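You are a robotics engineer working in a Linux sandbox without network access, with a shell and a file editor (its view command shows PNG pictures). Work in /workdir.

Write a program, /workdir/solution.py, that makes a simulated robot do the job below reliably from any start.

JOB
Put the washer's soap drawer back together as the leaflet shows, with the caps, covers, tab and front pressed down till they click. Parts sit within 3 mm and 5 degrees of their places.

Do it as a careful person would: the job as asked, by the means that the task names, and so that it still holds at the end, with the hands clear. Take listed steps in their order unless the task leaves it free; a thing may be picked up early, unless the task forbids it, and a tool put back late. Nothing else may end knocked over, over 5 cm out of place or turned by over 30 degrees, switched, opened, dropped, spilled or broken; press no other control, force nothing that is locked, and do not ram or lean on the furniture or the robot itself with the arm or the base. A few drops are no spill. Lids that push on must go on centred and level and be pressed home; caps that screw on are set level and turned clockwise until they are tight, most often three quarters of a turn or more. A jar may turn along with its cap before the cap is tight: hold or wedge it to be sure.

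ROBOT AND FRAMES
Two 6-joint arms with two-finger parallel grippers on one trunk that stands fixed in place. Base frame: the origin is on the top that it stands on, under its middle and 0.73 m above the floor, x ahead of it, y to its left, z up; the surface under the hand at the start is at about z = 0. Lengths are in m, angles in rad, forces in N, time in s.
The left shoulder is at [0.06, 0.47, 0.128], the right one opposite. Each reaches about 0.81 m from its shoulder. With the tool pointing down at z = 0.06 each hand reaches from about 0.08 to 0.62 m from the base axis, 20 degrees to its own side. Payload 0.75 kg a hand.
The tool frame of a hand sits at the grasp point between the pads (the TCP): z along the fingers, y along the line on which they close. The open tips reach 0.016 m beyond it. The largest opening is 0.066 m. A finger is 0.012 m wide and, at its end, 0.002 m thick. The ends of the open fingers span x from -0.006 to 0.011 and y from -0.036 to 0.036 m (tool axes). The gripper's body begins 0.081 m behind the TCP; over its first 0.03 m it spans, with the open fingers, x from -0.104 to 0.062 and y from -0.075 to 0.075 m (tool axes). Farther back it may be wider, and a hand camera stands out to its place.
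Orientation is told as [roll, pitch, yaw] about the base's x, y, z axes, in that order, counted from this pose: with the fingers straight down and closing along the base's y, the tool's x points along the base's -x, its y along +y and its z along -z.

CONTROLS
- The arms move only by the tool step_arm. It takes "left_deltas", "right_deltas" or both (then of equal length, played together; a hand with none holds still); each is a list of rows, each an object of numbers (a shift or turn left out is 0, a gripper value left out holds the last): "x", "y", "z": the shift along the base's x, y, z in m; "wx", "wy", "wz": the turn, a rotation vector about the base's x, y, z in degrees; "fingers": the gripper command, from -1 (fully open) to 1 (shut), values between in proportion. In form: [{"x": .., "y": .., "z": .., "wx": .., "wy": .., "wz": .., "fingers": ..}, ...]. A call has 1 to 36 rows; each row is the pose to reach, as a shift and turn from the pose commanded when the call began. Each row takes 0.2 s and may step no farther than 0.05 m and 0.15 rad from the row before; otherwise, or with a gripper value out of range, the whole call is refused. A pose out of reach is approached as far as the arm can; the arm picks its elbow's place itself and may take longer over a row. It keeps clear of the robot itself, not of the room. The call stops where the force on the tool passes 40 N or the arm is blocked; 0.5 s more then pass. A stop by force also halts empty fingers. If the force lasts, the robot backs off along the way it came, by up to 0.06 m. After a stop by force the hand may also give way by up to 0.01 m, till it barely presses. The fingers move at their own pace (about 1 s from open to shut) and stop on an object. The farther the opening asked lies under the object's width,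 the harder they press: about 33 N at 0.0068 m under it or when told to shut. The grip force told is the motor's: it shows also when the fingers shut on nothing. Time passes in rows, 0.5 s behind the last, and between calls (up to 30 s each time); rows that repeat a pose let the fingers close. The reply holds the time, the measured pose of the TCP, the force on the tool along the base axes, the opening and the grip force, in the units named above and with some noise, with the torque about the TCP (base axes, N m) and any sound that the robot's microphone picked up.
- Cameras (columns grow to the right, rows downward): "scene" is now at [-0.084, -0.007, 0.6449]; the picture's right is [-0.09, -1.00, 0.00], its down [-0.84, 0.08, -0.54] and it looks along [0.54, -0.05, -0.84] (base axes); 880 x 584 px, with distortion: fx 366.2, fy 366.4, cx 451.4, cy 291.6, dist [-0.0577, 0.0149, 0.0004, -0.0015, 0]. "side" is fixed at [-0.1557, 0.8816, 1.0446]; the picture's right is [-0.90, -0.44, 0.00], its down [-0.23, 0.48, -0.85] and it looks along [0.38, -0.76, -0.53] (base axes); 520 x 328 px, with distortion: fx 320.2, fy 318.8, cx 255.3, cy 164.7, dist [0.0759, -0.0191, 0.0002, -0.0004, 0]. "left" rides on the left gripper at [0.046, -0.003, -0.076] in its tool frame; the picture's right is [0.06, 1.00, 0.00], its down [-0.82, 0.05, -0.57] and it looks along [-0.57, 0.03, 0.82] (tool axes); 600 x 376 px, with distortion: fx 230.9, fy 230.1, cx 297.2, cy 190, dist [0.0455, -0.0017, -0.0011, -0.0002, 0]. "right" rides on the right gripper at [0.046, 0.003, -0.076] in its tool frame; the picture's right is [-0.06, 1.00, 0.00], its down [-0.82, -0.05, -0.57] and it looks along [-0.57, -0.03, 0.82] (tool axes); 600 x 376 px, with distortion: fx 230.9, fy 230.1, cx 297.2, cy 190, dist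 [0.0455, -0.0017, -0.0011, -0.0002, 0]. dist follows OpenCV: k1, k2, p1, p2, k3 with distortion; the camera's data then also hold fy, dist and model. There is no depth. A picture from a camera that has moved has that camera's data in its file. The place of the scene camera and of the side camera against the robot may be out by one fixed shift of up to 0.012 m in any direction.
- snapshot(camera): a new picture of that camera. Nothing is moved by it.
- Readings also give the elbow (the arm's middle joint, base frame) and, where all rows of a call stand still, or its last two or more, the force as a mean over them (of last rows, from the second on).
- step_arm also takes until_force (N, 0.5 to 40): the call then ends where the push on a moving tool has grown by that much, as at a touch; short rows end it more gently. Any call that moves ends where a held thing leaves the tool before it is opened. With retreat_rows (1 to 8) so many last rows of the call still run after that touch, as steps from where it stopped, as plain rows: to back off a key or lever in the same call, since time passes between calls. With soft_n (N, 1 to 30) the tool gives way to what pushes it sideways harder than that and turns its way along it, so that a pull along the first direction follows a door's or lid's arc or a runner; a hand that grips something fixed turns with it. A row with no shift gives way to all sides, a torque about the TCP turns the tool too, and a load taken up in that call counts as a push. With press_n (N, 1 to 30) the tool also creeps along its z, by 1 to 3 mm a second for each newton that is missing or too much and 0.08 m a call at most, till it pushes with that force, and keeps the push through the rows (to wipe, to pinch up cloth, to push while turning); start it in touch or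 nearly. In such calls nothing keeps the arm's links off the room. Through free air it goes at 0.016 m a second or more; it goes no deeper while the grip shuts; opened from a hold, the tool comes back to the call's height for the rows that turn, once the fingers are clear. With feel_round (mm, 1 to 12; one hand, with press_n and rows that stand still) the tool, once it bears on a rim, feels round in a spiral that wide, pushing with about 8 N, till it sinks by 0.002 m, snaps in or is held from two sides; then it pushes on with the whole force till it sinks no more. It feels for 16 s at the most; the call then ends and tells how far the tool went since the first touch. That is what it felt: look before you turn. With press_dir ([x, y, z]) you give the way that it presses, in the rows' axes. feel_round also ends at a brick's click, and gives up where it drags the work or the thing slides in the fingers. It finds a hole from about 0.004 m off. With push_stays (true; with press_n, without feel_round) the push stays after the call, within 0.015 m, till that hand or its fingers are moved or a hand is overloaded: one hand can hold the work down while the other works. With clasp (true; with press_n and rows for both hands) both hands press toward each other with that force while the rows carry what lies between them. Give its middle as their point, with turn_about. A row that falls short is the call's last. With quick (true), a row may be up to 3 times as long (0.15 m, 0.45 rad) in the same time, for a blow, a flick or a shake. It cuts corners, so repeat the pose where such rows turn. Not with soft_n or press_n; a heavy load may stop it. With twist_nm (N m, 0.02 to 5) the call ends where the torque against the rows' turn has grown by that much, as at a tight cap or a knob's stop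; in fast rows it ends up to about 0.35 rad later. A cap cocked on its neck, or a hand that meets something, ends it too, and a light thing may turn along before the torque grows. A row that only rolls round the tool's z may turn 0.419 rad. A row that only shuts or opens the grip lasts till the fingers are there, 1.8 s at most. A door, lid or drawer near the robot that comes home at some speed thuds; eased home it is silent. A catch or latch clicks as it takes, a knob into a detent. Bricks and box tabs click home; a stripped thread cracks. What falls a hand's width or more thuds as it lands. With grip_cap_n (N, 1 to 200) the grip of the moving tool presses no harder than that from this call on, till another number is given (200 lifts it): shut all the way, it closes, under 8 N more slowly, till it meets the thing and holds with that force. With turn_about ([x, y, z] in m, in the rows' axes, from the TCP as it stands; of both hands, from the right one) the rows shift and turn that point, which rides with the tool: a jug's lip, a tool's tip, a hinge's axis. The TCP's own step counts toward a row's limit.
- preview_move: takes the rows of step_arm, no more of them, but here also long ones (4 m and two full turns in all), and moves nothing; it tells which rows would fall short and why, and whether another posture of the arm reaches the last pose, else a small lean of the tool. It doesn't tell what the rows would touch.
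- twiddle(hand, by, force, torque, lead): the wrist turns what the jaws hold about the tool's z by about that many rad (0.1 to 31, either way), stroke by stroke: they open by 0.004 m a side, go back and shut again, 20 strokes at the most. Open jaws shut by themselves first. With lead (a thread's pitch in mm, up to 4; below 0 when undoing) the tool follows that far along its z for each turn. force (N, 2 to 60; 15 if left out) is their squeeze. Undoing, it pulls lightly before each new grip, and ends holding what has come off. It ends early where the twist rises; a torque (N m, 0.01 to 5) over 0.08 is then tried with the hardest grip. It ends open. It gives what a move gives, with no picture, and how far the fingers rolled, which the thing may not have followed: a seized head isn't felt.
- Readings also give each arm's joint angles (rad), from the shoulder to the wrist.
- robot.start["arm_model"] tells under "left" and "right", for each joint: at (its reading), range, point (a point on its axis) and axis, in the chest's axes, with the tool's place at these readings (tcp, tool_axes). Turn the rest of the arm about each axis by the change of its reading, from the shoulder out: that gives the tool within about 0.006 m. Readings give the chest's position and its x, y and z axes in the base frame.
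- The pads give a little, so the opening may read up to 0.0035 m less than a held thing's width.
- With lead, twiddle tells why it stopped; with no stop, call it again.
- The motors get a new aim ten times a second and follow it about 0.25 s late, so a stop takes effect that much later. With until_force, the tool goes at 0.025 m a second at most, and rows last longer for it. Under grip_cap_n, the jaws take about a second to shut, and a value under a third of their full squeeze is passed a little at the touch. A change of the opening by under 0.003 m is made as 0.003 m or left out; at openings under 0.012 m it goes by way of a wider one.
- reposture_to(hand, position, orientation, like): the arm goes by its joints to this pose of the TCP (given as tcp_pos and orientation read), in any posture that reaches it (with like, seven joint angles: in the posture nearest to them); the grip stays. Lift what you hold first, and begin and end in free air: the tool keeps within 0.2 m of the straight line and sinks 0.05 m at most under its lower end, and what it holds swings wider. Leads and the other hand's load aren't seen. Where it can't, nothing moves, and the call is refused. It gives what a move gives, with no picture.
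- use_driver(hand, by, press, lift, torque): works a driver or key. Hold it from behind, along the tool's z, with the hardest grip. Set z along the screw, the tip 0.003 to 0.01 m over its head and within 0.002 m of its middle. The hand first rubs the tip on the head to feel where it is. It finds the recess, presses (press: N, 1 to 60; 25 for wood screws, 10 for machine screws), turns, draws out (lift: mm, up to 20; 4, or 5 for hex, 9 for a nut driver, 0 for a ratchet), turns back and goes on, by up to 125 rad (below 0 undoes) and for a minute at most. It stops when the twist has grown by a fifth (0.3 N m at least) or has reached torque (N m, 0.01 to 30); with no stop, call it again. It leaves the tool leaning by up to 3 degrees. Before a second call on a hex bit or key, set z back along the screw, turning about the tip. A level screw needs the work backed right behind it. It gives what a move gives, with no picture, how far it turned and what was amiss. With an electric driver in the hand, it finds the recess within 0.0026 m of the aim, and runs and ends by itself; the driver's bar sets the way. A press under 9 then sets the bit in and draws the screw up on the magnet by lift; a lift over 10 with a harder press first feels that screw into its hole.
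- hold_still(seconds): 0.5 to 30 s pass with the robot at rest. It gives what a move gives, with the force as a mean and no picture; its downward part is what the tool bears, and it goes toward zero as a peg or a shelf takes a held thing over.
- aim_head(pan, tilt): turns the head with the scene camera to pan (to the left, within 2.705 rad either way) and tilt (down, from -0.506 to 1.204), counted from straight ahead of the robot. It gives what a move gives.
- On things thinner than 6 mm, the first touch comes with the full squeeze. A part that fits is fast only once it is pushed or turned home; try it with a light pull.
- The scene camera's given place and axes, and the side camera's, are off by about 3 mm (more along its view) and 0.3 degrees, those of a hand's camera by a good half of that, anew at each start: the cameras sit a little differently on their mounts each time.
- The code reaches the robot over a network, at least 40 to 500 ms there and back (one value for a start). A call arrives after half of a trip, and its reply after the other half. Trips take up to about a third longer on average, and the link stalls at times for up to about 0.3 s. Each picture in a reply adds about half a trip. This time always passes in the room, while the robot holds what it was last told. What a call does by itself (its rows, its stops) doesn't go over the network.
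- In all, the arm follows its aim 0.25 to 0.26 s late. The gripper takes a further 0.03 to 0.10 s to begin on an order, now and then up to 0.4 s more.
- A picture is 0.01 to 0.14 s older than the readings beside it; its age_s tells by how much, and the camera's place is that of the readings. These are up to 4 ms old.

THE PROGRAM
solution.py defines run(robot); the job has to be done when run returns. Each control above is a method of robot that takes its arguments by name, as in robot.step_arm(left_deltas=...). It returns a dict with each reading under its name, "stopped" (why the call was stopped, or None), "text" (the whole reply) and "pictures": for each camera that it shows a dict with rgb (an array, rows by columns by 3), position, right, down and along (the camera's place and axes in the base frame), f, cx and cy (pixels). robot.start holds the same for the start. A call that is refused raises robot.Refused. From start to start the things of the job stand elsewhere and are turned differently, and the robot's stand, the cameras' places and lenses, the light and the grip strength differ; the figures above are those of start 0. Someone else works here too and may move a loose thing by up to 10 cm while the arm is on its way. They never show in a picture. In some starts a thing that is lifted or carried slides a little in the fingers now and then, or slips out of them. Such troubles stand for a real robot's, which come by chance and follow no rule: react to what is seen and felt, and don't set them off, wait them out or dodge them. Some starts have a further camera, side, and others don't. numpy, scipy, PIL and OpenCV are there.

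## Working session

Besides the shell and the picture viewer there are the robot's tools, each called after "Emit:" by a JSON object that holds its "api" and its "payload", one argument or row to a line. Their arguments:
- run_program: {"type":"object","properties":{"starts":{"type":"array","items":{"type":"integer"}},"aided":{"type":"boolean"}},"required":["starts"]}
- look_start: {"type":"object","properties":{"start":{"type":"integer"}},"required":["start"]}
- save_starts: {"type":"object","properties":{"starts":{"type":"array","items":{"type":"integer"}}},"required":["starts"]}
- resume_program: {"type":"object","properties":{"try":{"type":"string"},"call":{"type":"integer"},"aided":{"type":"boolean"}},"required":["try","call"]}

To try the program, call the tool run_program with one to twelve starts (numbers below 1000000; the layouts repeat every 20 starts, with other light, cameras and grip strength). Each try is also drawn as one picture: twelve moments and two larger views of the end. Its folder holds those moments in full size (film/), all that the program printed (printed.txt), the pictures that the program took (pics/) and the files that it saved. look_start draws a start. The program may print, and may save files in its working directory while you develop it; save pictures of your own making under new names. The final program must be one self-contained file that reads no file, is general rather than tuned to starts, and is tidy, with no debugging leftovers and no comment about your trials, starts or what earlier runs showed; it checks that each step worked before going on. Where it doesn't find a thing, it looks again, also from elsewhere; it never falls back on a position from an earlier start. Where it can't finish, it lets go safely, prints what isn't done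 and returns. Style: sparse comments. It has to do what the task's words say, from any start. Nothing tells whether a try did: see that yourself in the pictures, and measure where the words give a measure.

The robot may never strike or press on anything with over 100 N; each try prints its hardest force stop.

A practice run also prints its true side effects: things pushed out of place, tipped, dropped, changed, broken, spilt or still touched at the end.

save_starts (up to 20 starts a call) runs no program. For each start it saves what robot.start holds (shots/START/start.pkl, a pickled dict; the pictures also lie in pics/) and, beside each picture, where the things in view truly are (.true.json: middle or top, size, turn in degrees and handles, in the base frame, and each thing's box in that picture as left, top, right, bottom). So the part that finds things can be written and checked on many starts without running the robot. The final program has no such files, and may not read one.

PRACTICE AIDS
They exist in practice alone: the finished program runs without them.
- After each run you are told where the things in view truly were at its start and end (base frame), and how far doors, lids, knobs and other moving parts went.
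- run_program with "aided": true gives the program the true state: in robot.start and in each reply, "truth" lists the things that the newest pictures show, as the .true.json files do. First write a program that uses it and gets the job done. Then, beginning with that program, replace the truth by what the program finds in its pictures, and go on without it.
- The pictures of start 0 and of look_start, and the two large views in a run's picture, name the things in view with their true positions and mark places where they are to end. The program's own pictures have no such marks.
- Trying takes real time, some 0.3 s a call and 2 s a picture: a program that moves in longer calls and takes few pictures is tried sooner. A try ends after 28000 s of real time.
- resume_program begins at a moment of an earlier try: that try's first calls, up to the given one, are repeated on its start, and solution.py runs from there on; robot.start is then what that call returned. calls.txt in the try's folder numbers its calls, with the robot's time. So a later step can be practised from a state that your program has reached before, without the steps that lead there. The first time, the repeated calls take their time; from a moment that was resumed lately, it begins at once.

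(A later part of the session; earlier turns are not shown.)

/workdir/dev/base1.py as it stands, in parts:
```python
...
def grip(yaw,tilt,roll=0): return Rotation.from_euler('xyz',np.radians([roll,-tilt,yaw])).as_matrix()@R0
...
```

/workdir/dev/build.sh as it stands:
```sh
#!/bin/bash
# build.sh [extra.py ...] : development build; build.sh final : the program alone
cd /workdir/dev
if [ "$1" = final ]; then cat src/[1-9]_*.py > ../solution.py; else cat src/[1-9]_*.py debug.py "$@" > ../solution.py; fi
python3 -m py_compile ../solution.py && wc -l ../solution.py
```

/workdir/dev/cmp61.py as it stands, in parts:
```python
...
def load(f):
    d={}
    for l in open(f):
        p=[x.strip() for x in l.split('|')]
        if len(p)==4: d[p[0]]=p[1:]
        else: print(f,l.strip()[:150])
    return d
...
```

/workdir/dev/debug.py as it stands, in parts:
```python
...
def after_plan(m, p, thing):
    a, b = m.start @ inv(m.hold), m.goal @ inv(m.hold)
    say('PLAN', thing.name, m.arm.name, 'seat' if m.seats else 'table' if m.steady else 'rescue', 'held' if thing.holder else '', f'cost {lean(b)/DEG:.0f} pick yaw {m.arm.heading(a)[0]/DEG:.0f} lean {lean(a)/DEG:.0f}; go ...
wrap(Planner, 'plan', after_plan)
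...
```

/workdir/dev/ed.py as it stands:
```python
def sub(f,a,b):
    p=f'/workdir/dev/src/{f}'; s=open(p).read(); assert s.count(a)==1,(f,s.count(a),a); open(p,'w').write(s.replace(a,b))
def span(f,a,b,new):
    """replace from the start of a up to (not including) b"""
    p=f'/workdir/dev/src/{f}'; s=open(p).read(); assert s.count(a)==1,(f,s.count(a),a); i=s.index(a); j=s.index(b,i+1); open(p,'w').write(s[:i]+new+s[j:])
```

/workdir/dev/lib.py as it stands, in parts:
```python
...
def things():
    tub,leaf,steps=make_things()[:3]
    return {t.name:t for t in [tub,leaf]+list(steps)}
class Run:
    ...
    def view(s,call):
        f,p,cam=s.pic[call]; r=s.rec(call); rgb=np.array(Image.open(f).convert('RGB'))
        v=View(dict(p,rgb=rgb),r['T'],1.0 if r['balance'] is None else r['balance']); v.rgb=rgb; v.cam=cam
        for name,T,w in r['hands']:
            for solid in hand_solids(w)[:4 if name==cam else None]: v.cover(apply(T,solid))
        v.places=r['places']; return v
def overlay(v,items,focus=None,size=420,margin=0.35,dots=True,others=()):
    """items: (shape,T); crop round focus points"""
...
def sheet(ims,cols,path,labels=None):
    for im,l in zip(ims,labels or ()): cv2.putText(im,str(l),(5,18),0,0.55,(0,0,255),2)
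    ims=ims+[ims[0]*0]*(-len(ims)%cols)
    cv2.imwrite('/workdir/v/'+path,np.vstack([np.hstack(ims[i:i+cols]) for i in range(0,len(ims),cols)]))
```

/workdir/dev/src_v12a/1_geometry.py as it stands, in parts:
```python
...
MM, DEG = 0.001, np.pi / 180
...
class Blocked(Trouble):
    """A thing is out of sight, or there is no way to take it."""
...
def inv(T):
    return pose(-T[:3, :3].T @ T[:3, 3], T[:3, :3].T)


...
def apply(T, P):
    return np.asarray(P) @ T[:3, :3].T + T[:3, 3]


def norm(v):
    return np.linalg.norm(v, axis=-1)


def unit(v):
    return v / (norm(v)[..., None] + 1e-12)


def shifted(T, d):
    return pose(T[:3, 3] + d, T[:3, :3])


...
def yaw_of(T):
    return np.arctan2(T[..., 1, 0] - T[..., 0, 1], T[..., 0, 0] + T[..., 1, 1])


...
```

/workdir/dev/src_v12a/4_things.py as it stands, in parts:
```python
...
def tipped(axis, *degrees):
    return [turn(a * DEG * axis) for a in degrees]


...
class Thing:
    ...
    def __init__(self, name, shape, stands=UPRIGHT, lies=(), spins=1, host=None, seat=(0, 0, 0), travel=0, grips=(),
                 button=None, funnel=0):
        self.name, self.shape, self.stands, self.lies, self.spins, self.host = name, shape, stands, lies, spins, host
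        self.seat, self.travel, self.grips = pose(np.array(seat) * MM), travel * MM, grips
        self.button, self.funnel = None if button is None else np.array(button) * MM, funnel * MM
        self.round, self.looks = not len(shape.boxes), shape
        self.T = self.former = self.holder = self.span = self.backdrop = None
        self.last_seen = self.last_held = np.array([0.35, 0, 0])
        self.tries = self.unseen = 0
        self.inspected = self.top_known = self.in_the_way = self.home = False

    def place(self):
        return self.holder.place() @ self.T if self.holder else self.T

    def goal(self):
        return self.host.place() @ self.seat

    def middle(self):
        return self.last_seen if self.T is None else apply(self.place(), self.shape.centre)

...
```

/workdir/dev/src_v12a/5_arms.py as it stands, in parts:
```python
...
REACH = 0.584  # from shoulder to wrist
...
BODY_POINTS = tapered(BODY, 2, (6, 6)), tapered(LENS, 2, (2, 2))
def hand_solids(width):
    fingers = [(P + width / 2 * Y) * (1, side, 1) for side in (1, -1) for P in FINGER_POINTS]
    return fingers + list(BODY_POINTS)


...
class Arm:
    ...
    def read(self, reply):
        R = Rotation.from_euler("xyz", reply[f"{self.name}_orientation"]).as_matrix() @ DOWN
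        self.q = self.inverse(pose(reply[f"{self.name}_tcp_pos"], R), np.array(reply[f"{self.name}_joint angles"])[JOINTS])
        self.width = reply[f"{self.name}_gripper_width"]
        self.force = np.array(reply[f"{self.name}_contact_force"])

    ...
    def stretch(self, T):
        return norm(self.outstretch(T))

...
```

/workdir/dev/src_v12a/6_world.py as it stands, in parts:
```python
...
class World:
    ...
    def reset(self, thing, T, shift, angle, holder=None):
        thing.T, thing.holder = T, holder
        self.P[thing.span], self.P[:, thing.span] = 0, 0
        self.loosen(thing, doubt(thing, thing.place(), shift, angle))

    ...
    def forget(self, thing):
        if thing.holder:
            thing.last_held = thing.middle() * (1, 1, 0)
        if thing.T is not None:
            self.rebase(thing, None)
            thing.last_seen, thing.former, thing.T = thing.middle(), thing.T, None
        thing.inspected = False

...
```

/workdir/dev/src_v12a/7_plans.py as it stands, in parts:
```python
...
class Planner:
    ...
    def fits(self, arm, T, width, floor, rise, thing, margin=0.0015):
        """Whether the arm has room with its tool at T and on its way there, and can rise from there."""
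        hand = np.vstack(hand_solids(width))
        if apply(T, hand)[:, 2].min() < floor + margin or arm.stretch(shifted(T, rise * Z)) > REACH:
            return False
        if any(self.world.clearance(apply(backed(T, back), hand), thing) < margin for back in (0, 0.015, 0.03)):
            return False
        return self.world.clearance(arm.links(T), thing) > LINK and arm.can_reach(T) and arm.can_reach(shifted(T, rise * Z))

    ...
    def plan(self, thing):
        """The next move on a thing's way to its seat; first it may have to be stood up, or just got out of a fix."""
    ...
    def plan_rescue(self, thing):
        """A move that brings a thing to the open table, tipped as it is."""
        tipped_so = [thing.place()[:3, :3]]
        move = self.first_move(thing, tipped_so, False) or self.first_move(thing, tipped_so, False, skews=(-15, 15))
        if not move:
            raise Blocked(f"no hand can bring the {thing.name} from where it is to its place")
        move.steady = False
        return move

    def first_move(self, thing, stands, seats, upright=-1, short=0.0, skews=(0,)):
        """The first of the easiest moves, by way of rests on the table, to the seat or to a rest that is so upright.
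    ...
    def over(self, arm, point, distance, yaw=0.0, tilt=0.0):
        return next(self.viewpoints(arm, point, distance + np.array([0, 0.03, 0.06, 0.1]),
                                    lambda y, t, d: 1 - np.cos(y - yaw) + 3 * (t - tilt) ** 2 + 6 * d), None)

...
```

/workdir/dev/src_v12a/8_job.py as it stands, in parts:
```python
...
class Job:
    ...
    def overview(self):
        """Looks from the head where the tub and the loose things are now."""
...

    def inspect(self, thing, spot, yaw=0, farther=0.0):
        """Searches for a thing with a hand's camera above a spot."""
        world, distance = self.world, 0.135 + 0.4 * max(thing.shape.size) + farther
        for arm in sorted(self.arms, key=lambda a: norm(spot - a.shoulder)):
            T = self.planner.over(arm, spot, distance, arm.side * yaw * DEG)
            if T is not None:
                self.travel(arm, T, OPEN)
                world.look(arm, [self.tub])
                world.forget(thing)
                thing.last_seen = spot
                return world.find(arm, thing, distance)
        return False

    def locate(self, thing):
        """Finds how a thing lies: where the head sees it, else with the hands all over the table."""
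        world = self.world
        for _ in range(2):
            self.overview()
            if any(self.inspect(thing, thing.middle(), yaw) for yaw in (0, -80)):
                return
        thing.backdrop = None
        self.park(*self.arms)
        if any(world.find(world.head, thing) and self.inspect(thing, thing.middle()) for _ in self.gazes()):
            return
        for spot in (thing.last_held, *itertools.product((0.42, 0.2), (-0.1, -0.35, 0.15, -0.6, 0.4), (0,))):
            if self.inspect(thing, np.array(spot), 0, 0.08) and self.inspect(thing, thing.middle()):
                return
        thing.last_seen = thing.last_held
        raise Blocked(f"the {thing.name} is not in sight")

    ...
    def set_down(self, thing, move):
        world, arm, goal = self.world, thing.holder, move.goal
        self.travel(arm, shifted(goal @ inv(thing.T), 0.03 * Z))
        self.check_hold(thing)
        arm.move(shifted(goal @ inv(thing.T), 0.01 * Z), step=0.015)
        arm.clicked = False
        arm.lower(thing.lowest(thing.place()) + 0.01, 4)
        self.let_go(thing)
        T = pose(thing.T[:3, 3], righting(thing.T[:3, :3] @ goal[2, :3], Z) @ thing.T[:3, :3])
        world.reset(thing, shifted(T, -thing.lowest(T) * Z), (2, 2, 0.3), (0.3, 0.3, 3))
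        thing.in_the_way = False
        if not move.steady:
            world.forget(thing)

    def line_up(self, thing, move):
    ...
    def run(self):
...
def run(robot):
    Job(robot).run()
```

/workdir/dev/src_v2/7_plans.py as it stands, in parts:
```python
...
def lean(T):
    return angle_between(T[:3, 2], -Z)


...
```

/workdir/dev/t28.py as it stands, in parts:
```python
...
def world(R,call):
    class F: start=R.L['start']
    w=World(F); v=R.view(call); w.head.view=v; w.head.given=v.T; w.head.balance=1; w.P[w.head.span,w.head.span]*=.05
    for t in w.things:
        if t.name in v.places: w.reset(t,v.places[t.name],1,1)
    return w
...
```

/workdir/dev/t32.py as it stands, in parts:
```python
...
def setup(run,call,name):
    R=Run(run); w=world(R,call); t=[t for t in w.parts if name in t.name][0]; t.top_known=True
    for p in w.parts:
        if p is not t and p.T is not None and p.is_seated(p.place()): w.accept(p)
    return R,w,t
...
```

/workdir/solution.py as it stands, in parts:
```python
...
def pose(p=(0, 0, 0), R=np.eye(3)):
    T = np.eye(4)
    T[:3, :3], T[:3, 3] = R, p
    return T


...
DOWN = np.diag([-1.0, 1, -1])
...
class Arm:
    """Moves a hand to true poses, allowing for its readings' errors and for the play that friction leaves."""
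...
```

```bash
cd /workdir; cp -r dev/src dev/src_v12a; for s in 125 3005; do echo "=== $s"; grep -E "NOTE|TROUBLE|PLAN|HOME|GAVE|MAKE_ROOM|left the tool" runs/038_start$s/debug.txt | grep -v "NOTE top" | sed 's/ cpu.*//; s/pick yaw/py/; s/goal yaw/gy/' | cut -c1-130 | { if [ $s = 125 ]; then grep -E "gate|TROUBLE|NOTE|left the"; else cat; fi; }; done
```

```text
=== 125
[186 346s] TROUBLE the softener cover has slid in the fingers
[248 467s] TROUBLE the bleach cover has slid in the fingers
[279 522s] PLAN right gate right seat  cost 0 py 97 lean 4; gy 90 lean 0
[288 537s] PLAN right gate right seat held cost 0 py 97 lean 2; gy 90 lean 0
[314 574s] HOME right gate
[319 586s] PLAN left gate right seat  cost 16 py 97 lean 17; gy 90 lean 16
[328 602s] PLAN left gate right seat held cost 17 py 97 lean 16; gy 90 lean 17
[354 641s] HOME left gate
[490 888s]   ROBOT ['stopped in row 7 (right hand): the held thing left the tool; the commanded pose is now the measured one']
[490 888s] TROUBLE the right hand was stopped on its way
[512 969s]   ROBOT ['stopped in row 14 (right hand): the held thing left the tool; the commanded pose is now the measured one']
[512 969s] TROUBLE the right hand was stopped on its way
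[529 1060s]   ROBOT ['stopped in row 5 (right hand): the held thing left the tool; the commanded pose is now the measured one']
[529 1060s] TROUBLE the right hand was stopped on its way
[572 1206s] TROUBLE the tub had been moved
[586 1241s] TROUBLE the tub had been moved
=== 3005
[21 65s] PLAN right gate right seat  cost 0 py 97 lean 3; gy 90 lean 0
[30 81s] PLAN right gate right seat held cost 1 py 96 lean 2; gy 90 lean 1
[30 81s] NOTE DROP right gate row 1 of 14
[32 87s] TROUBLE dropped
[36 96s] PLAN right gate right rescue  cost 2 py -84 lean 2; gy 96 lean 2
[46 115s] PLAN right gate right rescue held cost 2 py -84 lean 2; gy 96 lean 2
[46 115s] NOTE DROP right gate row 6 of 42
[49 128s] TROUBLE dropped
[53 139s] PLAN right gate right rescue  cost 4 py -75 lean 4; gy 60 lean 4
[63 167s] PLAN right gate right rescue held cost 5 py -74 lean 5; gy 61 lean 5
[75 193s] PLAN right gate left rescue  cost 4 py -119 lean 4; gy -74 lean 4
[92 231s] PLAN right gate left rescue held cost 2 py -119 lean 2; gy -74 lean 2
[104 254s] PLAN right gate right rescue  cost 4 py 106 lean 4; gy 61 lean 4
[113 273s] PLAN right gate right rescue held cost 3 py 106 lean 6; gy 61 lean 3
[126 296s] PLAN right gate left rescue  cost 4 py -119 lean 4; gy -74 lean 4
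[140 328s] PLAN right gate left rescue held cost 3 py -120 lean 3; gy -75 lean 3
[153 352s] PLAN right gate right rescue  cost 4 py 105 lean 4; gy 105 lean 4
[165 378s] PLAN right gate right rescue held cost 4 py 104 lean 6; gy 104 lean 4
[177 399s] PLAN right gate right rescue  cost 4 py 104 lean 4; gy 104 lean 4
[192 431s] PLAN right gate right rescue held cost 3 py 104 lean 6; gy 104 lean 3
[205 453s] PLAN right gate left rescue  cost 4 py -75 lean 4; gy -120 lean 4
[229 505s] PLAN right gate left rescue  cost 4 py -119 lean 4; gy -119 lean 4
[247 546s] PLAN right gate left rescue held cost 3 py -120 lean 3; gy -30 lean 3
[259 570s] PLAN right gate right rescue  cost 4 py 149 lean 5; gy 14 lean 4
[274 606s] PLAN right gate right rescue held cost 5 py 149 lean 6; gy 14 lean 5
[286 631s] PLAN right gate right rescue  cost 4 py 195 lean 4; gy 15 lean 4
[299 661s] PLAN right gate right rescue held cost 9 py 194 lean 9; gy 14 lean 9
[312 689s] PLAN right gate left rescue  cost 7 py -166 lean 7; gy -121 lean 7
[324 717s] PLAN right gate left rescue held cost 25 py -166 lean 25; gy -121 lean 25
[336 741s] PLAN right gate left rescue  cost 21 py -30 lean 21; gy -75 lean 21
[346 767s] TROUBLE the right gate is gone
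[352 786s] PLAN right gate right rescue  cost 20 py 61 lean 20; gy 61 lean 20
[368 818s] PLAN right gate right rescue held cost 19 py 60 lean 19; gy 60 lean 19
[381 838s] PLAN right gate right rescue  cost 4 py 61 lean 4; gy 151 lean 4
[389 852s] PLAN right gate right rescue held cost 3 py 61 lean 6; gy 151 lean 3
[402 879s] PLAN right gate left rescue  cost 20 py -29 lean 20; gy -119 lean 20
[412 899s] PLAN right gate left rescue held cost 20 py -29 lean 21; gy -120 lean 20
[425 928s] PLAN right gate right rescue  cost 20 py 61 lean 20; gy 61 lean 20
[435 946s] PLAN right gate right rescue held cost 19 py 60 lean 19; gy 60 lean 19
[444 957s] GAVE UP right gate the right gate is gone
[448 965s] PLAN left gate right seat  cost 16 py 97 lean 16; gy 90 lean 16
[457 980s] PLAN left gate right seat held cost 17 py 97 lean 16; gy 90 lean 17
[457 980s] NOTE DROP left gate row 5 of 19
[459 988s] TROUBLE dropped
[463 997s] PLAN left gate right table  cost 2 py 7 lean 1; gy 180 lean 2
[472 1022s] PLAN left gate right table held cost 1 py 7 lean 2; gy 180 lean 1
[481 1040s] PLAN left gate right seat  cost 32 py 0 lean 54; gy 180 lean 32
[491 1061s] PLAN left gate right seat held cost 32 py 2 lean 54; gy 180 lean 32
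[523 1118s] HOME left gate
```

```bash
cd /workdir; for s in 3013 3016; do echo "=== $s"; grep -E "NOTE|TROUBLE|PLAN|HOME|GAVE|MAKE_ROOM|left the tool" runs/038_start$s/debug.txt | grep -v "NOTE top" | sed 's/ cpu.*//; s/pick yaw/py/; s/goal yaw/gy/' | cut -c1-130; done
```

```text
=== 3013
[21 66s] PLAN right gate right seat  cost 0 py 90 lean 4; gy 90 lean 0
[31 85s] PLAN right gate right seat held cost 0 py 90 lean 3; gy 90 lean 0
[31 85s] NOTE DROP right gate row 2 of 16
[33 91s] TROUBLE dropped
[37 101s] PLAN right gate right seat  cost 32 py -94 lean 54; gy 180 lean 32
[46 124s]   ROBOT ['stopped in row 7 (right hand): the held thing left the tool; the commanded pose is now the measured one']
[46 124s] TROUBLE the right gate has slipped out
[50 136s] PLAN right gate right seat  cost 40 py -92 lean 46; gy 180 lean 40
[60 158s] PLAN right gate right seat held cost 40 py -92 lean 46; gy 180 lean 40
[60 158s] NOTE DROP right gate row 7 of 67
[63 176s] TROUBLE dropped
[68 194s] PLAN right gate right seat  cost 48 py 118 lean 37; gy 0 lean 48
[78 216s] PLAN right gate right seat held cost 47 py 117 lean 36; gy -0 lean 47
[103 258s] HOME right gate
[108 272s] PLAN left gate right seat  cost 24 py 91 lean 24; gy 90 lean 24
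[117 289s] PLAN left gate right seat held cost 24 py 91 lean 24; gy 90 lean 24
[117 289s] NOTE DROP left gate row 4 of 15
[119 295s] TROUBLE dropped
[123 310s] TROUBLE no hand can bring the left gate from where it is to its place
[123 310s] MAKE_ROOM left gate
[127 340s] PLAN liquid cup right table  cost 0 py -1 lean 0; gy 90 lean 0
[135 358s] PLAN liquid cup right table held cost 1 py -1 lean 2; gy 90 lean 1
[147 380s] TROUBLE no hand can bring the left gate from where it is to its place
[147 380s] MAKE_ROOM left gate
[151 400s] PLAN front panel right table  cost 16 py 89 lean 16; gy 90 lean 16
[159 426s]   ROBOT ['stopped in row 7 (right hand): the held thing left the tool; the commanded pose is now the measured one']
[159 426s] TROUBLE the front panel has slipped out
[163 436s] PLAN front panel right table  cost 16 py 89 lean 16; gy 90 lean 16
[173 463s] PLAN front panel right rescue held cost 18 py 89 lean 18; gy 89 lean 18
[187 519s] PLAN left gate right table  cost 2 py 69 lean 13; gy 0 lean 2
[195 535s] PLAN left gate right table held cost 2 py 69 lean 12; gy 0 lean 2
[203 550s] PLAN left gate right seat  cost 48 py -0 lean 38; gy 0 lean 48
[208 559s] TROUBLE the right hand was stopped on its way
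[214 572s] PLAN left gate right seat  cost 56 py -1 lean 31; gy -1 lean 56
[220 587s] TROUBLE the right hand was stopped on its way
[226 601s] PLAN left gate right table  cost 2 py -1 lean 0; gy 45 lean 2
[236 619s] PLAN left gate right table held cost 1 py -1 lean 2; gy 45 lean 1
[244 632s] PLAN left gate right seat  cost 56 py 45 lean 30; gy -1 lean 56
[253 647s] TROUBLE the right hand was stopped on its way
[259 660s] PLAN left gate right seat  cost 56 py 45 lean 31; gy -1 lean 56
[268 683s] TROUBLE the right hand was stopped on its way
[274 696s] PLAN left gate right table  cost 2 py 45 lean 2; gy 0 lean 2
[284 715s] PLAN left gate right table held cost 2 py 46 lean 1; gy 0 lean 2
[290 727s] PLAN left gate right seat  cost 48 py 179 lean 38; gy 180 lean 48
[295 741s] TROUBLE the right hand was stopped on its way
[302 760s] PLAN left gate right seat  cost 56 py -0 lean 31; gy -0 lean 56
[311 780s] TROUBLE the right hand was stopped on its way
[317 794s] PLAN left gate right seat  cost 56 py -0 lean 32; gy -0 lean 56
[323 808s] TROUBLE the right hand was stopped on its way
[329 821s] PLAN left gate right seat  cost 56 py -1 lean 32; gy -0 lean 56
[334 833s] TROUBLE the right hand was stopped on its way
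[336 836s] GAVE UP left gate the right hand was stopped on its way
=== 3016
[21 69s] PLAN right gate right seat  cost 0 py 90 lean 4; gy 90 lean 0
[31 89s] PLAN right gate right seat held cost 1 py 90 lean 2; gy 90 lean 1
[31 89s] NOTE DROP right gate row 5 of 16
[33 96s] TROUBLE dropped
[37 105s] PLAN right gate right seat  cost 56 py -81 lean 34; gy -90 lean 56
[47 128s] PLAN right gate right seat held cost 56 py -83 lean 35; gy -90 lean 56
[47 128s] NOTE DROP right gate row 8 of 28
[49 137s] TROUBLE dropped
[54 151s] PLAN right gate right table  cost 2 py -93 lean 2; gy 90 lean 2
[65 175s] PLAN right gate right table held cost 1 py -93 lean 3; gy 90 lean 1
[74 195s] PLAN right gate right seat  cost 32 py 90 lean 54; gy 180 lean 32
[87 219s] PLAN right gate right seat held cost 32 py 91 lean 53; gy 180 lean 32
[99 246s] TROUBLE the right gate has slid in the fingers
[102 250s] PLAN right gate right seat held cost 31 py 180 lean 26; gy 180 lean 31
[128 295s] HOME right gate
[134 316s] PLAN left gate right rescue  cost 3 py 48 lean 3; gy 93 lean 3
[136 322s] TROUBLE the left gate is not where it was seen
[140 330s] PLAN left gate right rescue  cost 10 py 48 lean 10; gy 93 lean 10
[143 339s] TROUBLE the left gate is not where it was seen
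[147 347s] PLAN left gate right rescue  cost 19 py -131 lean 19; gy 49 lean 19
[150 359s] TROUBLE the left gate is not where it was seen
[154 370s] PLAN left gate right rescue  cost 19 py 50 lean 19; gy 95 lean 19
[157 379s] TROUBLE the left gate is not where it was seen
[161 388s] PLAN left gate right rescue  cost 12 py 47 lean 12; gy 92 lean 12
[164 396s] TROUBLE the left gate is not where it was seen
[168 405s] PLAN left gate right rescue  cost 19 py -131 lean 19; gy 49 lean 19
[171 417s] TROUBLE the left gate is not where it was seen
[175 429s] PLAN left gate right rescue  cost 10 py 48 lean 10; gy 93 lean 10
[177 435s] TROUBLE the left gate is not where it was seen
[181 443s] PLAN left gate right rescue  cost 20 py 49 lean 20; gy 94 lean 20
[184 452s] TROUBLE the left gate is not where it was seen
[188 461s] PLAN left gate right rescue  cost 12 py 47 lean 12; gy 92 lean 12
[191 470s] TROUBLE the left gate is not where it was seen
[195 478s] PLAN left gate right rescue  cost 20 py -131 lean 20; gy 49 lean 20
[198 490s] TROUBLE the left gate is not where it was seen
[202 502s] PLAN left gate right rescue  cost 9 py 48 lean 9; gy 93 lean 9
[204 508s] TROUBLE the left gate is not where it was seen
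[208 516s] PLAN left gate right rescue  cost 20 py 49 lean 20; gy 94 lean 20
[211 526s] TROUBLE the left gate is not where it was seen
[215 534s] PLAN left gate right rescue  cost 20 py -131 lean 20; gy 49 lean 20
[217 544s] TROUBLE the left gate is not where it was seen
[221 555s] PLAN left gate right rescue  cost 27 py 51 lean 27; gy 96 lean 27
[223 562s] TROUBLE the left gate is not where it was seen
[227 571s] PLAN left gate right rescue  cost 20 py -131 lean 20; gy 49 lean 20
[229 581s] TROUBLE the left gate is not where it was seen
[233 593s] PLAN left gate right rescue  cost 20 py 49 lean 20; gy 94 lean 20
[236 602s] TROUBLE the left gate is not where it was seen
[240 611s] PLAN left gate right rescue  cost 27 py 50 lean 27; gy 95 lean 27
[242 618s] TROUBLE the left gate is not where it was seen
[246 627s] PLAN left gate right rescue  cost 12 py 47 lean 12; gy 92 lean 12
[249 636s] TROUBLE the left gate is not where it was seen
[249 636s] GAVE UP left gate the left gate is not where it was seen
```

```bash
cd /workdir; cp dev/final_v11.py solution.py; sed -n '/^\[203 /,/^\[209 /p;/^\[214 /,/^\[221 /p;/^\[244 /,/^\[254 /p;/^\[290 /,/^\[296 /p' runs/038_start3013/debug.txt | grep -v "track scene" | cut -c1-170; echo; sed -n '/^\[130 /,/^\[144 /p' runs/038_start3016/debug.txt | grep -E "left gate|TROUBLE" | cut -c1-190; cat dev/ov.py; python3 - <<'E'
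import pickle,numpy as np
L=pickle.load(open('/workdir/runs/038_start3013/log.pkl','rb'))['calls']
for c in (208,220,253,268,295,311,323):
    r=L[c-1][2]; print(c,r['stopped'],r['right_contact_force'],r['right_tcp_pos'],r['right_orientation'],r['right_joint angles'])
L=pickle.load(open('/workdir/runs/038_start3016/log.pkl','rb'))['calls']
print([t for t in L[133][2]['truth'] if 'gate' in t['name']])
E
```

```text
[203 550s]     slide right [-0.9  1.2 45. ] F [ 0.5  0.2 -1.8] w 34.9 tcp [197.2 -95.6  55.9]
[203 550s] PLAN left gate right seat  cost 48 pick yaw -0 lean 38; goal yaw 0 lean 48 cpu 164
[204 552s]     fingers right 36 -> 34.9
[205 555s]     move right 12 miss [2.5 0.2 1.3] 0.5deg F [0.6 1.4 1. ] w 34.9 tcp [243.1 -91.2  61.3]
[206 555s]   track right left gate ok 124/0.88/27 124/0.94/28  at [168.5 -92.5   5. ] up 0.07 yaw -1 err [-0.5  0.5  0. ]
[206 555s] PICK left gate
[207 557s]     move right 3 miss [11.4 -0.3  7. ] 1.7deg F [5.5 3.2 6.3] w 34.9 tcp [232.4 -93.6  42.8]
[208 559s] TROUBLE the right hand was stopped on its way
[209 560s]     fingers right 41 -> 40.9
[214 572s]   track right tub ok 895/0.82/197 893/0.93/224 JUMP [369.1 -64.8  29.7] err [-0.9  2.2  0.7]
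[214 572s]   track right left gate ok 122/0.96/29 122/0.96/29  at [168.8 -92.2   7.6] up 0.05 yaw -0 err [-0.2  0.8  2.6]
[214 572s]   find ok right left gate 111/0.98/22/0.1 109/0.98/22/0.1 109/0.98/21/0.1 110/0.98/20/0.1 cpu 169
[214 572s] PLAN left gate right seat  cost 56 pick yaw -1 lean 31; goal yaw -1 lean 56 cpu 170
[215 581s]     move right 14 miss [ 0.6 -0.1 -1.1] 0.5deg F [-0.1  0.1  1.4] w 65.9 tcp [234.5 -93.7  65.9]
[216 581s]   track right left gate ok 100/0.79/21 100/0.79/21  at [168.7 -92.5   7.8] up 0.04 yaw -0 err [-0.3  0.5  2.8]
[216 581s] PICK left gate
[217 583s]     move right 3 miss [ 0.8 -2.  -1.6] 0.8deg F [1.5 1.  0.9] w 35.9 tcp [218.6 -95.6  39. ]
[218 585s]     settle right 1 miss [0.7 1.2 0.9] 0.5deg F [ 0.8 -0.5  1.3] w 35.9 tcp [218.6 -92.4  41.5]
[219 585s]   track right left gate ok 100/0.83/20 99/0.79/20  at [168.7 -92.5   7.8] up 0.04 yaw -0 err [-0.3  0.5  2.8]
[220 587s]     slide right [-12.5  -0.5 -21.8] F [ 0.8 -1.9 14.2] w 35.9 tcp [212.8 -91.1  27.9]
[220 587s] TROUBLE the right hand was stopped on its way
[221 589s]     fingers right 42 -> 41.9
[244 632s]     slide right [-0.8 -0.7 45. ] F [ 0.3  0.8 -1.5] w 34.9 tcp [188.9 -75.9  51.2]
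[244 632s] PLAN left gate right seat  cost 56 pick yaw 45 lean 30; goal yaw -1 lean 56 cpu 179
[245 634s]     fingers right 36 -> 34.9
[246 637s]     move right 7 miss [ 0.5  1.8 -1.9] 0.8deg F [-1.7 -4.6  0.2] w 34.9 tcp [214.9 -43.6  63.9]
[247 637s]   track right left gate ok 97/0.80/18 96/0.78/18  at [169.2 -92.8   5.1] up 0.07 yaw 46 err [0.2 1.2 0.1]
[247 637s] PICK left gate
[248 638s]     move right 3 miss [ 0.6 -0.8 -4.3] 0.4deg F [ 2.   4.2 -0.6] w 34.9 tcp [203.6 -59.   34.7]
[250 643s]     settle right 2 miss [-1.  -0.3 -0.6] 0.2deg F [ 2.1  3.7 -0.7] w 34.9 tcp [202.  -58.5  38.5]
[251 643s]   track right left gate ok 99/0.82/17 98/0.88/20 JUMP at [168.  -93.6   6.1] up 0.06 yaw 46 err [-1.   0.4  1.1]
[252 645s]     slide right [ -8.6  -8.7 -19.7] F [3.5 4.6 2.9] w 34.9 tcp [195.6 -65.6  25.7]
[253 647s] TROUBLE the right hand was stopped on its way
[254 648s]     fingers right 41 -> 40.9
[290 727s]     slide right [-1.   1.2 45. ] F [ 0.9 -0.2 -1.5] w 34.9 tcp [196.  -98.2  56.1]
[290 727s] PLAN left gate right seat  cost 48 pick yaw 179 lean 38; goal yaw 180 lean 48 cpu 193
[291 729s]     fingers right 36 -> 34.9
[293 740s]     move right 44 miss [-2.3 -4.5 -9. ] 2.3deg F [ 0.  -0.6  1. ] w 34.9 tcp [ 231.1 -104.2   54.1]
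[294 740s]   track right left gate ok 37/0.95/8 36/0.97/8  at [165.3 -97.9   5. ] up 0.07 yaw -0 err [-0.7  2.1 -0. ]
[294 740s] PICK left gate
[295 741s] TROUBLE the right hand was stopped on its way
[296 742s]     fingers right 41 -> 40.7

# ov.py RUN_startS thing call[-] ... ('-' = no dots) -> v/ov.png
exec(open('/workdir/dev/lib.py').read())
Th=things(); ims=[]; labs=[]
for a in sys.argv[1:]:
    if 'start' in a: R=Run(a); continue
    if not a[0].isdigit(): name=[n for n in Th if a in n][0]; continue
    v=R.view(int(a.rstrip('-'))); items=[(Th[name].shape,v.places[name])]
    ims.append(overlay(v,items,dots=not a.endswith('-'),others=[(Th[n].shape,T) for n,T in v.places.items() if n!=name],size=400,margin=0.2)); labs.append(a)
sheet(ims,min(4,len(ims)),'ov.png',labs)
208 None [6.2, -2.2, 13.1] [0.2294, -0.0959, 0.0449] [-0.01, 0.639, -0.028] [0.911, 0.557, 0.0, 1.52, 0.497, 1.496, 0.785]
220 None [0.8, -1.9, 14.2] [0.2132, -0.0918, 0.0297] [0.016, 0.528, -0.01] [0.974, 0.506, 0.0, 1.625, 0.457, 1.335, 0.806]
253 None [3.1, 4.3, 8.2] [0.197, -0.0659, 0.0293] [-0.003, 0.511, 0.792] [1.162, 0.705, 0.0, 1.258, 0.176, 1.662, 0.34]
268 None [1.9, 2.1, 13.8] [0.1976, -0.0651, 0.0303] [-0.018, 0.524, 0.784] [1.164, 0.717, 0.0, 1.236, 0.171, 1.686, 0.353]
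295 None [6.6, -3.2, 22.1] [0.2277, -0.1073, 0.0443] [-0.043, -0.646, 3.121] [0.885, 0.511, 0.0, 1.611, 0.529, 1.44, -2.407]
311 None [0.7, -1.7, 8.2] [0.2085, -0.0988, 0.0303] [0.0, 0.534, -0.014] [0.976, 0.492, 0.0, 1.649, 0.452, 1.339, 0.808]
323 None [1.4, -2.5, 13.8] [0.2115, -0.0981, 0.0304] [0.003, 0.536, -0.007] [0.97, 0.497, 0.0, 1.639, 0.452, 1.346, 0.799]
[{'name': 'flow gate', 'centre': [0.371, -0.304, 0.035], 'size': [0.056, 0.012, 0.072], 'yaw': 138.0, 'tilt': 90, 'foot_top_z': [0.007, 0.063]}, {'name': 'flow gate', 'centre': [0.457, -0.124, 0.04], 'size': [0.056, 0.012, 0.072], 'yaw': 90.0, 'tilt': 0, 'foot_top_z': [0.004, 0.076]}]
```

```bash
cd /workdir; python3 - <<'E'
exec(open('/workdir/dev/lib.py').read())
T=things(); ims=[]; lab=[]
def add(run,name,lo,hi,n,margin):
    R=Run(run); calls=sorted({v['call'] for v in R.L['views'] if lo<=v['call']<=hi and v['thing']==name})[:n]
    for c in calls:
        v=R.view(c)
        if name in v.places: ims.append(overlay(v,[(T[name].shape,v.places[name])],size=330,margin=margin)); lab.append(f'{run[-4:]} {c} {v.cam}')
add('038_start3016','left gate',129,144,6,0.6)
add('038_start3013','left gate',200,207,3,1.2)
add('038_start3005','right gate',50,76,3,0.6)
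sheet(ims,4,'ov.png',lab)
E
```

```text
(no output)
```

View /workdir/v/ov.png

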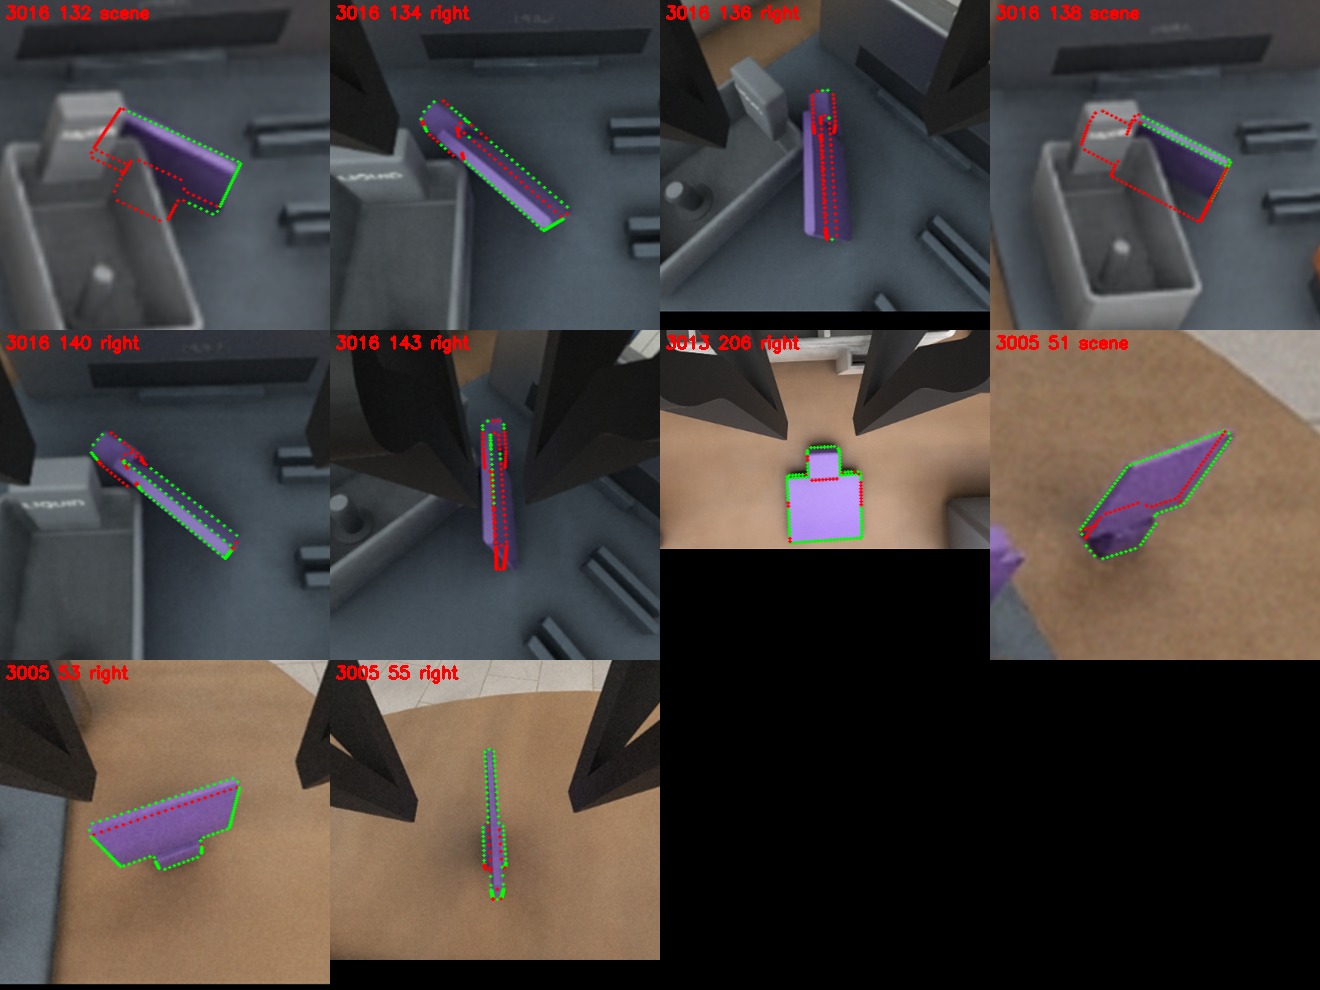

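```bash
cd /workdir; cat > /tmp/e.py <<'E'
exec(open('/workdir/dev/ed.py').read())
sub('4_things.py','self.tries = self.unseen = 0','self.tries = self.unseen = self.rescues = 0')
sub('7_plans.py','''        hand = np.vstack(hand_solids(width))
        if apply(T, hand)[:, 2].min() < floor + margin or arm.stretch(shifted(T, rise * Z)) > REACH:
            return False
''','''        hand, tub = np.vstack(hand_solids(width)), self.world.tub
        if apply(T, hand)[:, 2].min() < floor + margin or arm.stretch(shifted(T, rise * Z)) > REACH:
            return False
        if (abs(apply(inv(tub.T) @ T, BODY_POINTS[0]) - tub.shape.centre) < tub.shape.size / 2).all(1).any():
            return False
''')
span('7_plans.py','''        """A move that brings a thing to the open table, tipped as it is."""''','''        if not move:
            raise Blocked(''','''        """A move that brings a thing to the open table, tipped as it is, or so that it topples if that has not helped."""
        R = thing.place()[:3, :3]
        aslant = [R @ tip for axis in (X, Y) for tip in tipped(axis, 35, -35) if abs(R[2] @ axis) < 0.8]
        options = [(aslant, (0,))] * (thing.rescues > 1) + [([R], (0,)), ([R], (-15, 15))]
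        move = next(filter(None, (self.first_move(thing, stands, False, skews=skews) for stands, skews in options)), None)
''')
sub('8_job.py','''        if not move.steady:
            world.forget(thing)
''','''        thing.rescues = 0 if move.steady else thing.rescues + 1
        if not move.steady:
            world.forget(thing)
''')
sub('8_job.py','def inspect(self, thing, spot, yaw=0, farther=0.0):','def inspect(self, thing, spot, yaw=0, tilt=0, farther=0.0):')
sub('8_job.py','distance, arm.side * yaw * DEG)','distance, arm.side * yaw * DEG, tilt * DEG)')
sub('8_job.py','self.inspect(thing, np.array(spot), 0, 0.08)','self.inspect(thing, np.array(spot), farther=0.08)')
sub('8_job.py','''        world = self.world
        for _ in range(2):
            self.overview()
            if any(self.inspect(thing, thing.middle(), yaw) for yaw in (0, -80)):
                return
''','''        world, misses = self.world, len(self.planner.misses)
        slanted = [((-45, 45, -135)[misses // 2 % 3], 24)] * (misses > 1 and misses % 2 == 0)
        for _ in range(2):
            self.overview()
            if any(self.inspect(thing, thing.middle(), *view) for view in slanted + [(0, 0), (-80, 0)]):
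                return
''')
E
python3 /tmp/e.py; grep -n "def plan_rescue" -A12 dev/src/7_plans.py
cat > dev/t72.py <<'E'
import sys; A=sys.argv[1:]; sys.argv=sys.argv[:1]; __name__='x'
exec(open('/workdir/dev/t32.py').read())
def tell(pl,t):
    c=time.process_time()
    try:
        m=pl.plan(t); a,b=m.start@inv(m.hold),m.goal@inv(m.hold)
        print('  ',m.arm.name,'seat' if m.seats else 'table' if m.steady else 'rescue',m.grip.point*1000,m.grip.axis,f'lean {lean(a)/DEG:.0f}->{lean(b)/DEG:.0f} up {m.start[2,:3]} -> {m.goal[2,:3]} at {m.goal[:2,3]} yaw {yaw_of(m.goal)/DEG:.0f} cpu {time.process_time()-c:.1f}'); return m
    except Trouble as e: print('  ',e)
for run,call,name,resc in (('038_start3005',104,'right gate',0),('038_start3005',104,'right gate',2),('038_start3013',214,'left gate',0),('038_start3013',187,'left gate',0)):
    print(run,call,resc); R,w,t=setup(run,call,name); t.rescues=resc; pl=Planner(w)
    m=tell(pl,t)
    for k in range(2):
        if m and m.steady and not m.seats: w.reset(t,m.goal,1,1); m=tell(pl,t)
R,w,t=setup('038_start3016',134,'left gate'); pl=Planner(w); a=w.arms[1]
for yaw in (0,-45,45,-135):
    T=pl.over(a,t.middle(),.164,a.side*yaw*DEG,24*DEG*bool(yaw)); C=T@a.mount
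    print(yaw,unit(t.middle()-C[:3,3]),norm(t.middle()-C[:3,3]),'plate normal',t.place()[:3,0])
E
(python3 dev/t72.py > /tmp/a.txt 2>&1 & timeout 200 python3 dev/t38.py src head > /tmp/b.txt 2>&1; wait); cat /tmp/a.txt; cat /tmp/b.txt; echo; cat /tmp/reg_head2.txt
```

```text
73:    def plan_rescue(self, thing):
74-        """A move that brings a thing to the open table, tipped as it is, or so that it topples if that has not helped."""
75-        R = thing.place()[:3, :3]
76-        aslant = [R @ tip for axis in (X, Y) for tip in tipped(axis, 35, -35) if abs(R[2] @ axis) < 0.8]
77-        options = [(aslant, (0,))] * (thing.rescues > 1) + [([R], (0,)), ([R], (-15, 15))]
78-        move = next(filter(None, (self.first_move(thing, stands, False, skews=skews) for stands, skews in options)), None)
79-        if not move:
80-            raise Blocked(f"no hand can bring the {thing.name} from where it is to its place")
81-        move.steady = False
82-        return move
83-
84-    def first_move(self, thing, stands, seats, upright=-1, short=0.0, skews=(0,)):
85-        """The first of the easiest moves, by way of rests on the table, to the seat or to a rest that is so upright.
038_start3005 104 0
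   left rescue [ 0.  0. 61.] [1. 0. 0.] lean 4->4 up [ 0.01 -0.   -1.  ] -> [ 0.01 -0.   -1.  ] at [ 0.17 -0.02] yaw -159 cpu 1.6
038_start3005 104 2
   left rescue [ 0.  0. 61.] [1. 0. 0.] lean 20->15 up [ 0.01 -0.   -1.  ] -> [-0.01 -0.57 -0.82] at [ 0.18 -0.03] yaw 18 cpu 1.7
038_start3013 214 0
   right table [ 0.  0. 63.] [0. 1. 0.] lean 1->2 up [-1.    0.01  0.05] -> [-1.    0.    0.07] at [ 0.2  -0.06] yaw -135 cpu 2.7
   right seat [ 0.  0. 42.] [0. 1. 0.] lean 30->56 up [-1.    0.    0.07] -> [-0.01  0.01  1.  ] at [ 0.43 -0.  ] yaw -0 cpu 2.5
038_start3013 187 0
   right table [ 0.  0. 63.] [0. 1. 0.] lean 13->2 up [-0.98 -0.21 -0.03] -> [-1.    0.    0.07] at [ 0.2  -0.06] yaw -135 cpu 3.1
   right seat [ 0.  0. 42.] [0. 1. 0.] lean 30->56 up [-1.    0.    0.07] -> [-0.  0.  1.] at [ 0.43 -0.  ] yaw 0 cpu 2.7
0 [ 0.33  0.   -0.95] 0.19399999999999828 plate normal [-0.74  0.67 -0.05]
-45 [ 0.48  0.48 -0.73] 0.1639999999999873 plate normal [-0.74  0.67 -0.05]
45 [ 0.48 -0.48 -0.73] 0.19399999999998496 plate normal [-0.74  0.67 -0.05]
-135 [-0.5   0.13 -0.86] 0.1639999999999398 plate normal [-0.74  0.67 -0.05]
0 [('front panel', 'e92 tilt 36/90')]; 1 []; 2 []; 3 []; 4 []; 5 [('leaflet', 'NONE')]; 6 []; 7 [('leaflet', 'NONE')]; 8 [('leaflet', 'NONE')]; 9 [('leaflet', 'NONE')]; 
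0 [('front panel', 'e92 tilt 36/90')]; 1 []; 2 []; 3 []; 4 []; 5 [('leaflet', 'NONE')]; 6 []; 7 [('leaflet', 'NONE')]; 8 [('leaflet', 'NONE')]; 9 [('leaflet', 'NONE')]; 10 []; 11 []; 12 []; 13 []; 14 [('leaflet', 'NONE')]; 15 []; 16 [('leaflet', 'NONE')]; 17 [('leaflet', 'NONE')]; 18 [('leaflet', 'NONE')]; 19 [('leaflet', 'NONE')]; cpu 402.854200173
```

```bash
cd /workdir; cat > dev/t73.py <<'E'
# does the solid-tub rule reject poses that earlier runs really used?
import sys,re; A=sys.argv[1:]; sys.argv=sys.argv[:1]; __name__='x'
exec(open('/workdir/dev/lib.py').read())
tub=things()['tub']; n=0
for d in sorted(sum((glob.glob(f'/workdir/runs/{r}_start*') for r in ('017','021','022','028','029','038')),[])):
    if not os.path.exists(d+'/log.pkl'): continue
    L=pickle.load(open(d+'/log.pkl','rb'))
    class F: start=L['start']
    arms={s:Arm(F,s,1 if s=='left' else -1) for s in ('left','right')}; views=L['views']; bad=[]
    for i,(name,kw,r) in enumerate(L['calls']):
        if name!='step_arm': continue
        v=[v for v in views if v['call']<=i and 'tub' in v['places'] and v['cam']!='scene']
        if not v: continue
        side='left' if 'left_deltas' in kw else 'right'; a=arms[side]
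        T=pose(r[side+'_tcp_pos'],Rotation.from_euler('xyz',r[side+'_orientation']).as_matrix()@DOWN)
        if lean(T)<20*DEG: continue
        n+=1
        depth=(tub.shape.size/2-abs(apply(inv(v[-1]['places']['tub'])@T,BODY_POINTS[0])-tub.shape.centre)).min(1).max()
        if depth>0: bad.append((i+1,round(depth*1000),round(r[side+'_contact_force'][2])))
    if bad: print(os.path.basename(d),len(bad),bad[:8],flush=True)
print('leaning poses',n)
E
timeout 170 python3 dev/t73.py; dev/build.sh final; diff dev/final_v11.py solution.py | grep '^>' ; awk 'length>130' solution.py | wc -l; python3 -m pyflakes solution.py 2>&1 | head -5
```

```text
017_start1000 5 [(99, 2, 0), (100, 6, 2), (101, 6, 7), (102, 6, 6), (103, 9, 1)]
017_start1004 4 [(57, 6, 2), (58, 10, 5), (59, 10, 3), (60, 10, 2)]
017_start1008 5 [(135, 0, 1), (136, 6, 0), (137, 9, 8), (138, 10, 3), (139, 10, 0)]
017_start1014 5 [(72, 1, 1), (73, 3, 1), (74, 3, 11), (75, 3, 3), (76, 3, 1)]
017_start1020 4 [(528, 1, 3), (529, 3, 4), (530, 3, 3), (531, 6, 0)]
022_start1088 4 [(578, 2, 3), (579, 4, 5), (580, 4, 4), (581, 4, 3)]
022_start1093 7 [(38, 16, 3), (39, 16, 7), (40, 16, 4), (41, 16, 6), (95, 2, 8), (96, 2, 1), (97, 2, 2)]
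022_start1099 5 [(145, 1, 1), (146, 5, 0), (147, 5, 11), (148, 5, 4), (149, 5, 0)]
028_start2002 4 [(164, 9, 2), (165, 12, 5), (166, 13, 5), (167, 13, 1)]
028_start2005 14 [(110, 2, 1), (112, 10, 2), (113, 13, 6), (114, 13, 3), (115, 14, 5), (705, 1, 1), (706, 2, 0), (707, 1, 0)]
028_start2012 10 [(516, 28, 7), (518, 29, 22), (519, 3, -2), (521, 15, 1), (523, 27, 1), (524, 27, 0), (525, 26, 8), (526, 26, 3)]
029_start2004 5 [(163, 4, 2), (164, 8, 1), (165, 10, 6), (166, 10, 7), (167, 14, 0)]
029_start2013 7 [(37, 2, 1), (39, 15, 8), (40, 15, 5), (41, 15, 4), (83, 5, 4), (84, 5, 4), (85, 8, 0)]
029_start2014 9 [(79, 4, 1), (80, 8, 8), (81, 8, 4), (82, 9, 1), (630, 5, 1), (631, 7, 2), (632, 7, 8), (633, 7, 4)]
029_start2015 4 [(114, 4, 1), (155, 2, 7), (156, 2, 1), (157, 3, 1)]
029_start2016 4 [(57, 2, 2), (58, 3, 10), (59, 3, 5), (60, 3, 0)]
029_start2017 4 [(91, 4, 0), (92, 6, 4), (93, 6, 5), (94, 11, 0)]
029_start2018 15 [(58, 6, 1), (59, 10, 11), (63, 12, 2), (65, 26, 0), (66, 23, 1), (67, 21, 2), (68, 19, 7), (69, 19, 5)]
029_start2019 10 [(56, 1, 1), (57, 6, 1), (58, 6, 9), (59, 6, 1), (60, 6, 0), (588, 4, 1), (589, 7, 2), (590, 12, 6)]
038_start3005 3 [(408, 1, 1), (409, 2, 0), (410, 3, 5)]
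038_start3013 32 [(207, 10, 6), (208, 11, 13), (209, 10, 12), (217, 4, 1), (218, 1, 1), (220, 12, 14), (221, 12, 0), (248, 4, -1)]
leaning poses 3378
1884 ../solution.py
> import functools
>         self.tries = self.unseen = self.rescues = 0
>     def trade_with(self, twin):
>         """Takes over what is known of a loose thing that looks alike, and hands it its own."""
>         for fact in ("T", "former", "span", "backdrop", "last_seen", "last_held", "inspected", "top_known"):
>             vars(self)[fact], vars(twin)[fact] = vars(twin)[fact], vars(self)[fact]
> 
>     grip = thing.holder.grip
>     square = grip.square and abs(thing.T[1, :3] @ grip.axis) > 0.98
>     return doubt(thing, thing.T, (3, 0.1, 3), (0.2 if square else 8, 8, 0.2), PAD)
>     def twin(self, thing):
>         """The other thing that looks like this one, if its place is known."""
>         return next((t for t in self.around(thing) if t.shape.hue and t.shape.hue == thing.shape.hue), None)
> 
>         def mirrors_twin(P):
>             if not (twin := self.twin(thing)):
>                 return False
>             lens, P = (apply(inv(twin.place()), Q) for Q in (eye.view.T[:3, 3], P))
>             return twin.shape.hides(lens, 2 * P - lens, 0.002).mean() > 0.8
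> 
>             free = on_table(middle)[0] and vacant(points, -0.006).mean() > 0.85
>             return new if free and not mirrors_twin(points) else old
> @functools.cache
> def ways_to_hold(thing, skews):
>     """The thing's poses in the tool's frame, with their grips and costs; the fingers close askew by so many degrees."""
>     for grip, side, tilt, skew in itertools.product(thing.grips, (1, -1)[thing.round:], range(-176, 180, 8), skews):
>         if skew and not grip.square:
>             continue
>         R = np.c_[np.cross(y, z), y, z] @ turn(skew * DEG * X)
>         fingers = np.vstack(hand_solids(grip.width + (0.009 if skew else 0.005)))
>             if thing.shape.distance(apply(tool, fingers)).min() > 0.001:
>         self.world, self.misses = world, []
>         hand, tub = np.vstack(hand_solids(width)), self.world.tub
>         if (abs(apply(inv(tub.T) @ T, BODY_POINTS[0]) - tub.shape.centre) < tub.shape.size / 2).all(1).any():
>             return False
>         """A move that brings a thing to the open table, tipped as it is, or so that it topples if that has not helped."""
>         R = thing.place()[:3, :3]
>         aslant = [R @ tip for axis in (X, Y) for tip in tipped(axis, 35, -35) if abs(R[2] @ axis) < 0.8]
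>         options = [(aslant, (0,))] * (thing.rescues > 1) + [([R], (0,)), ([R], (-15, 15))]
>         move = next(filter(None, (self.first_move(thing, stands, False, skews=skews) for stands, skews in options)), None)
>     def first_move(self, thing, stands, seats, upright=-1, short=0.0, skews=(0,)):
>         holds = ([(thing.T, held.grip, 0)] if held else []) + ways_to_hold(thing, skews)
>     def inspect(self, thing, spot, yaw=0, tilt=0, farther=0.0):
>             T = self.planner.over(arm, spot, distance, arm.side * yaw * DEG, tilt * DEG)
>         world, misses = self.world, len(self.planner.misses)
>         slanted = [((-45, 45, -135)[misses // 2 % 3], 24)] * (misses > 1 and misses % 2 == 0)
>             if any(self.inspect(thing, thing.middle(), *view) for view in slanted + [(0, 0), (-80, 0)]):
>             if self.inspect(thing, np.array(spot), farther=0.08) and self.inspect(thing, thing.middle()):
>         thing.rescues = 0 if move.steady else thing.rescues + 1
>         self.planner.misses, pressed, traded, patience = [], False, thing.in_the_way, 18
>                 if not isinstance(mishap, Blocked):
>                     continue
>                 twin = self.world.twin(thing)
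>                 if thing.holder:
>                 elif twin and not twin.home and not traded:
>                     traded = True
>                     thing.trade_with(twin)
>                 else:
0
python3.13: No module named pyflakes
```

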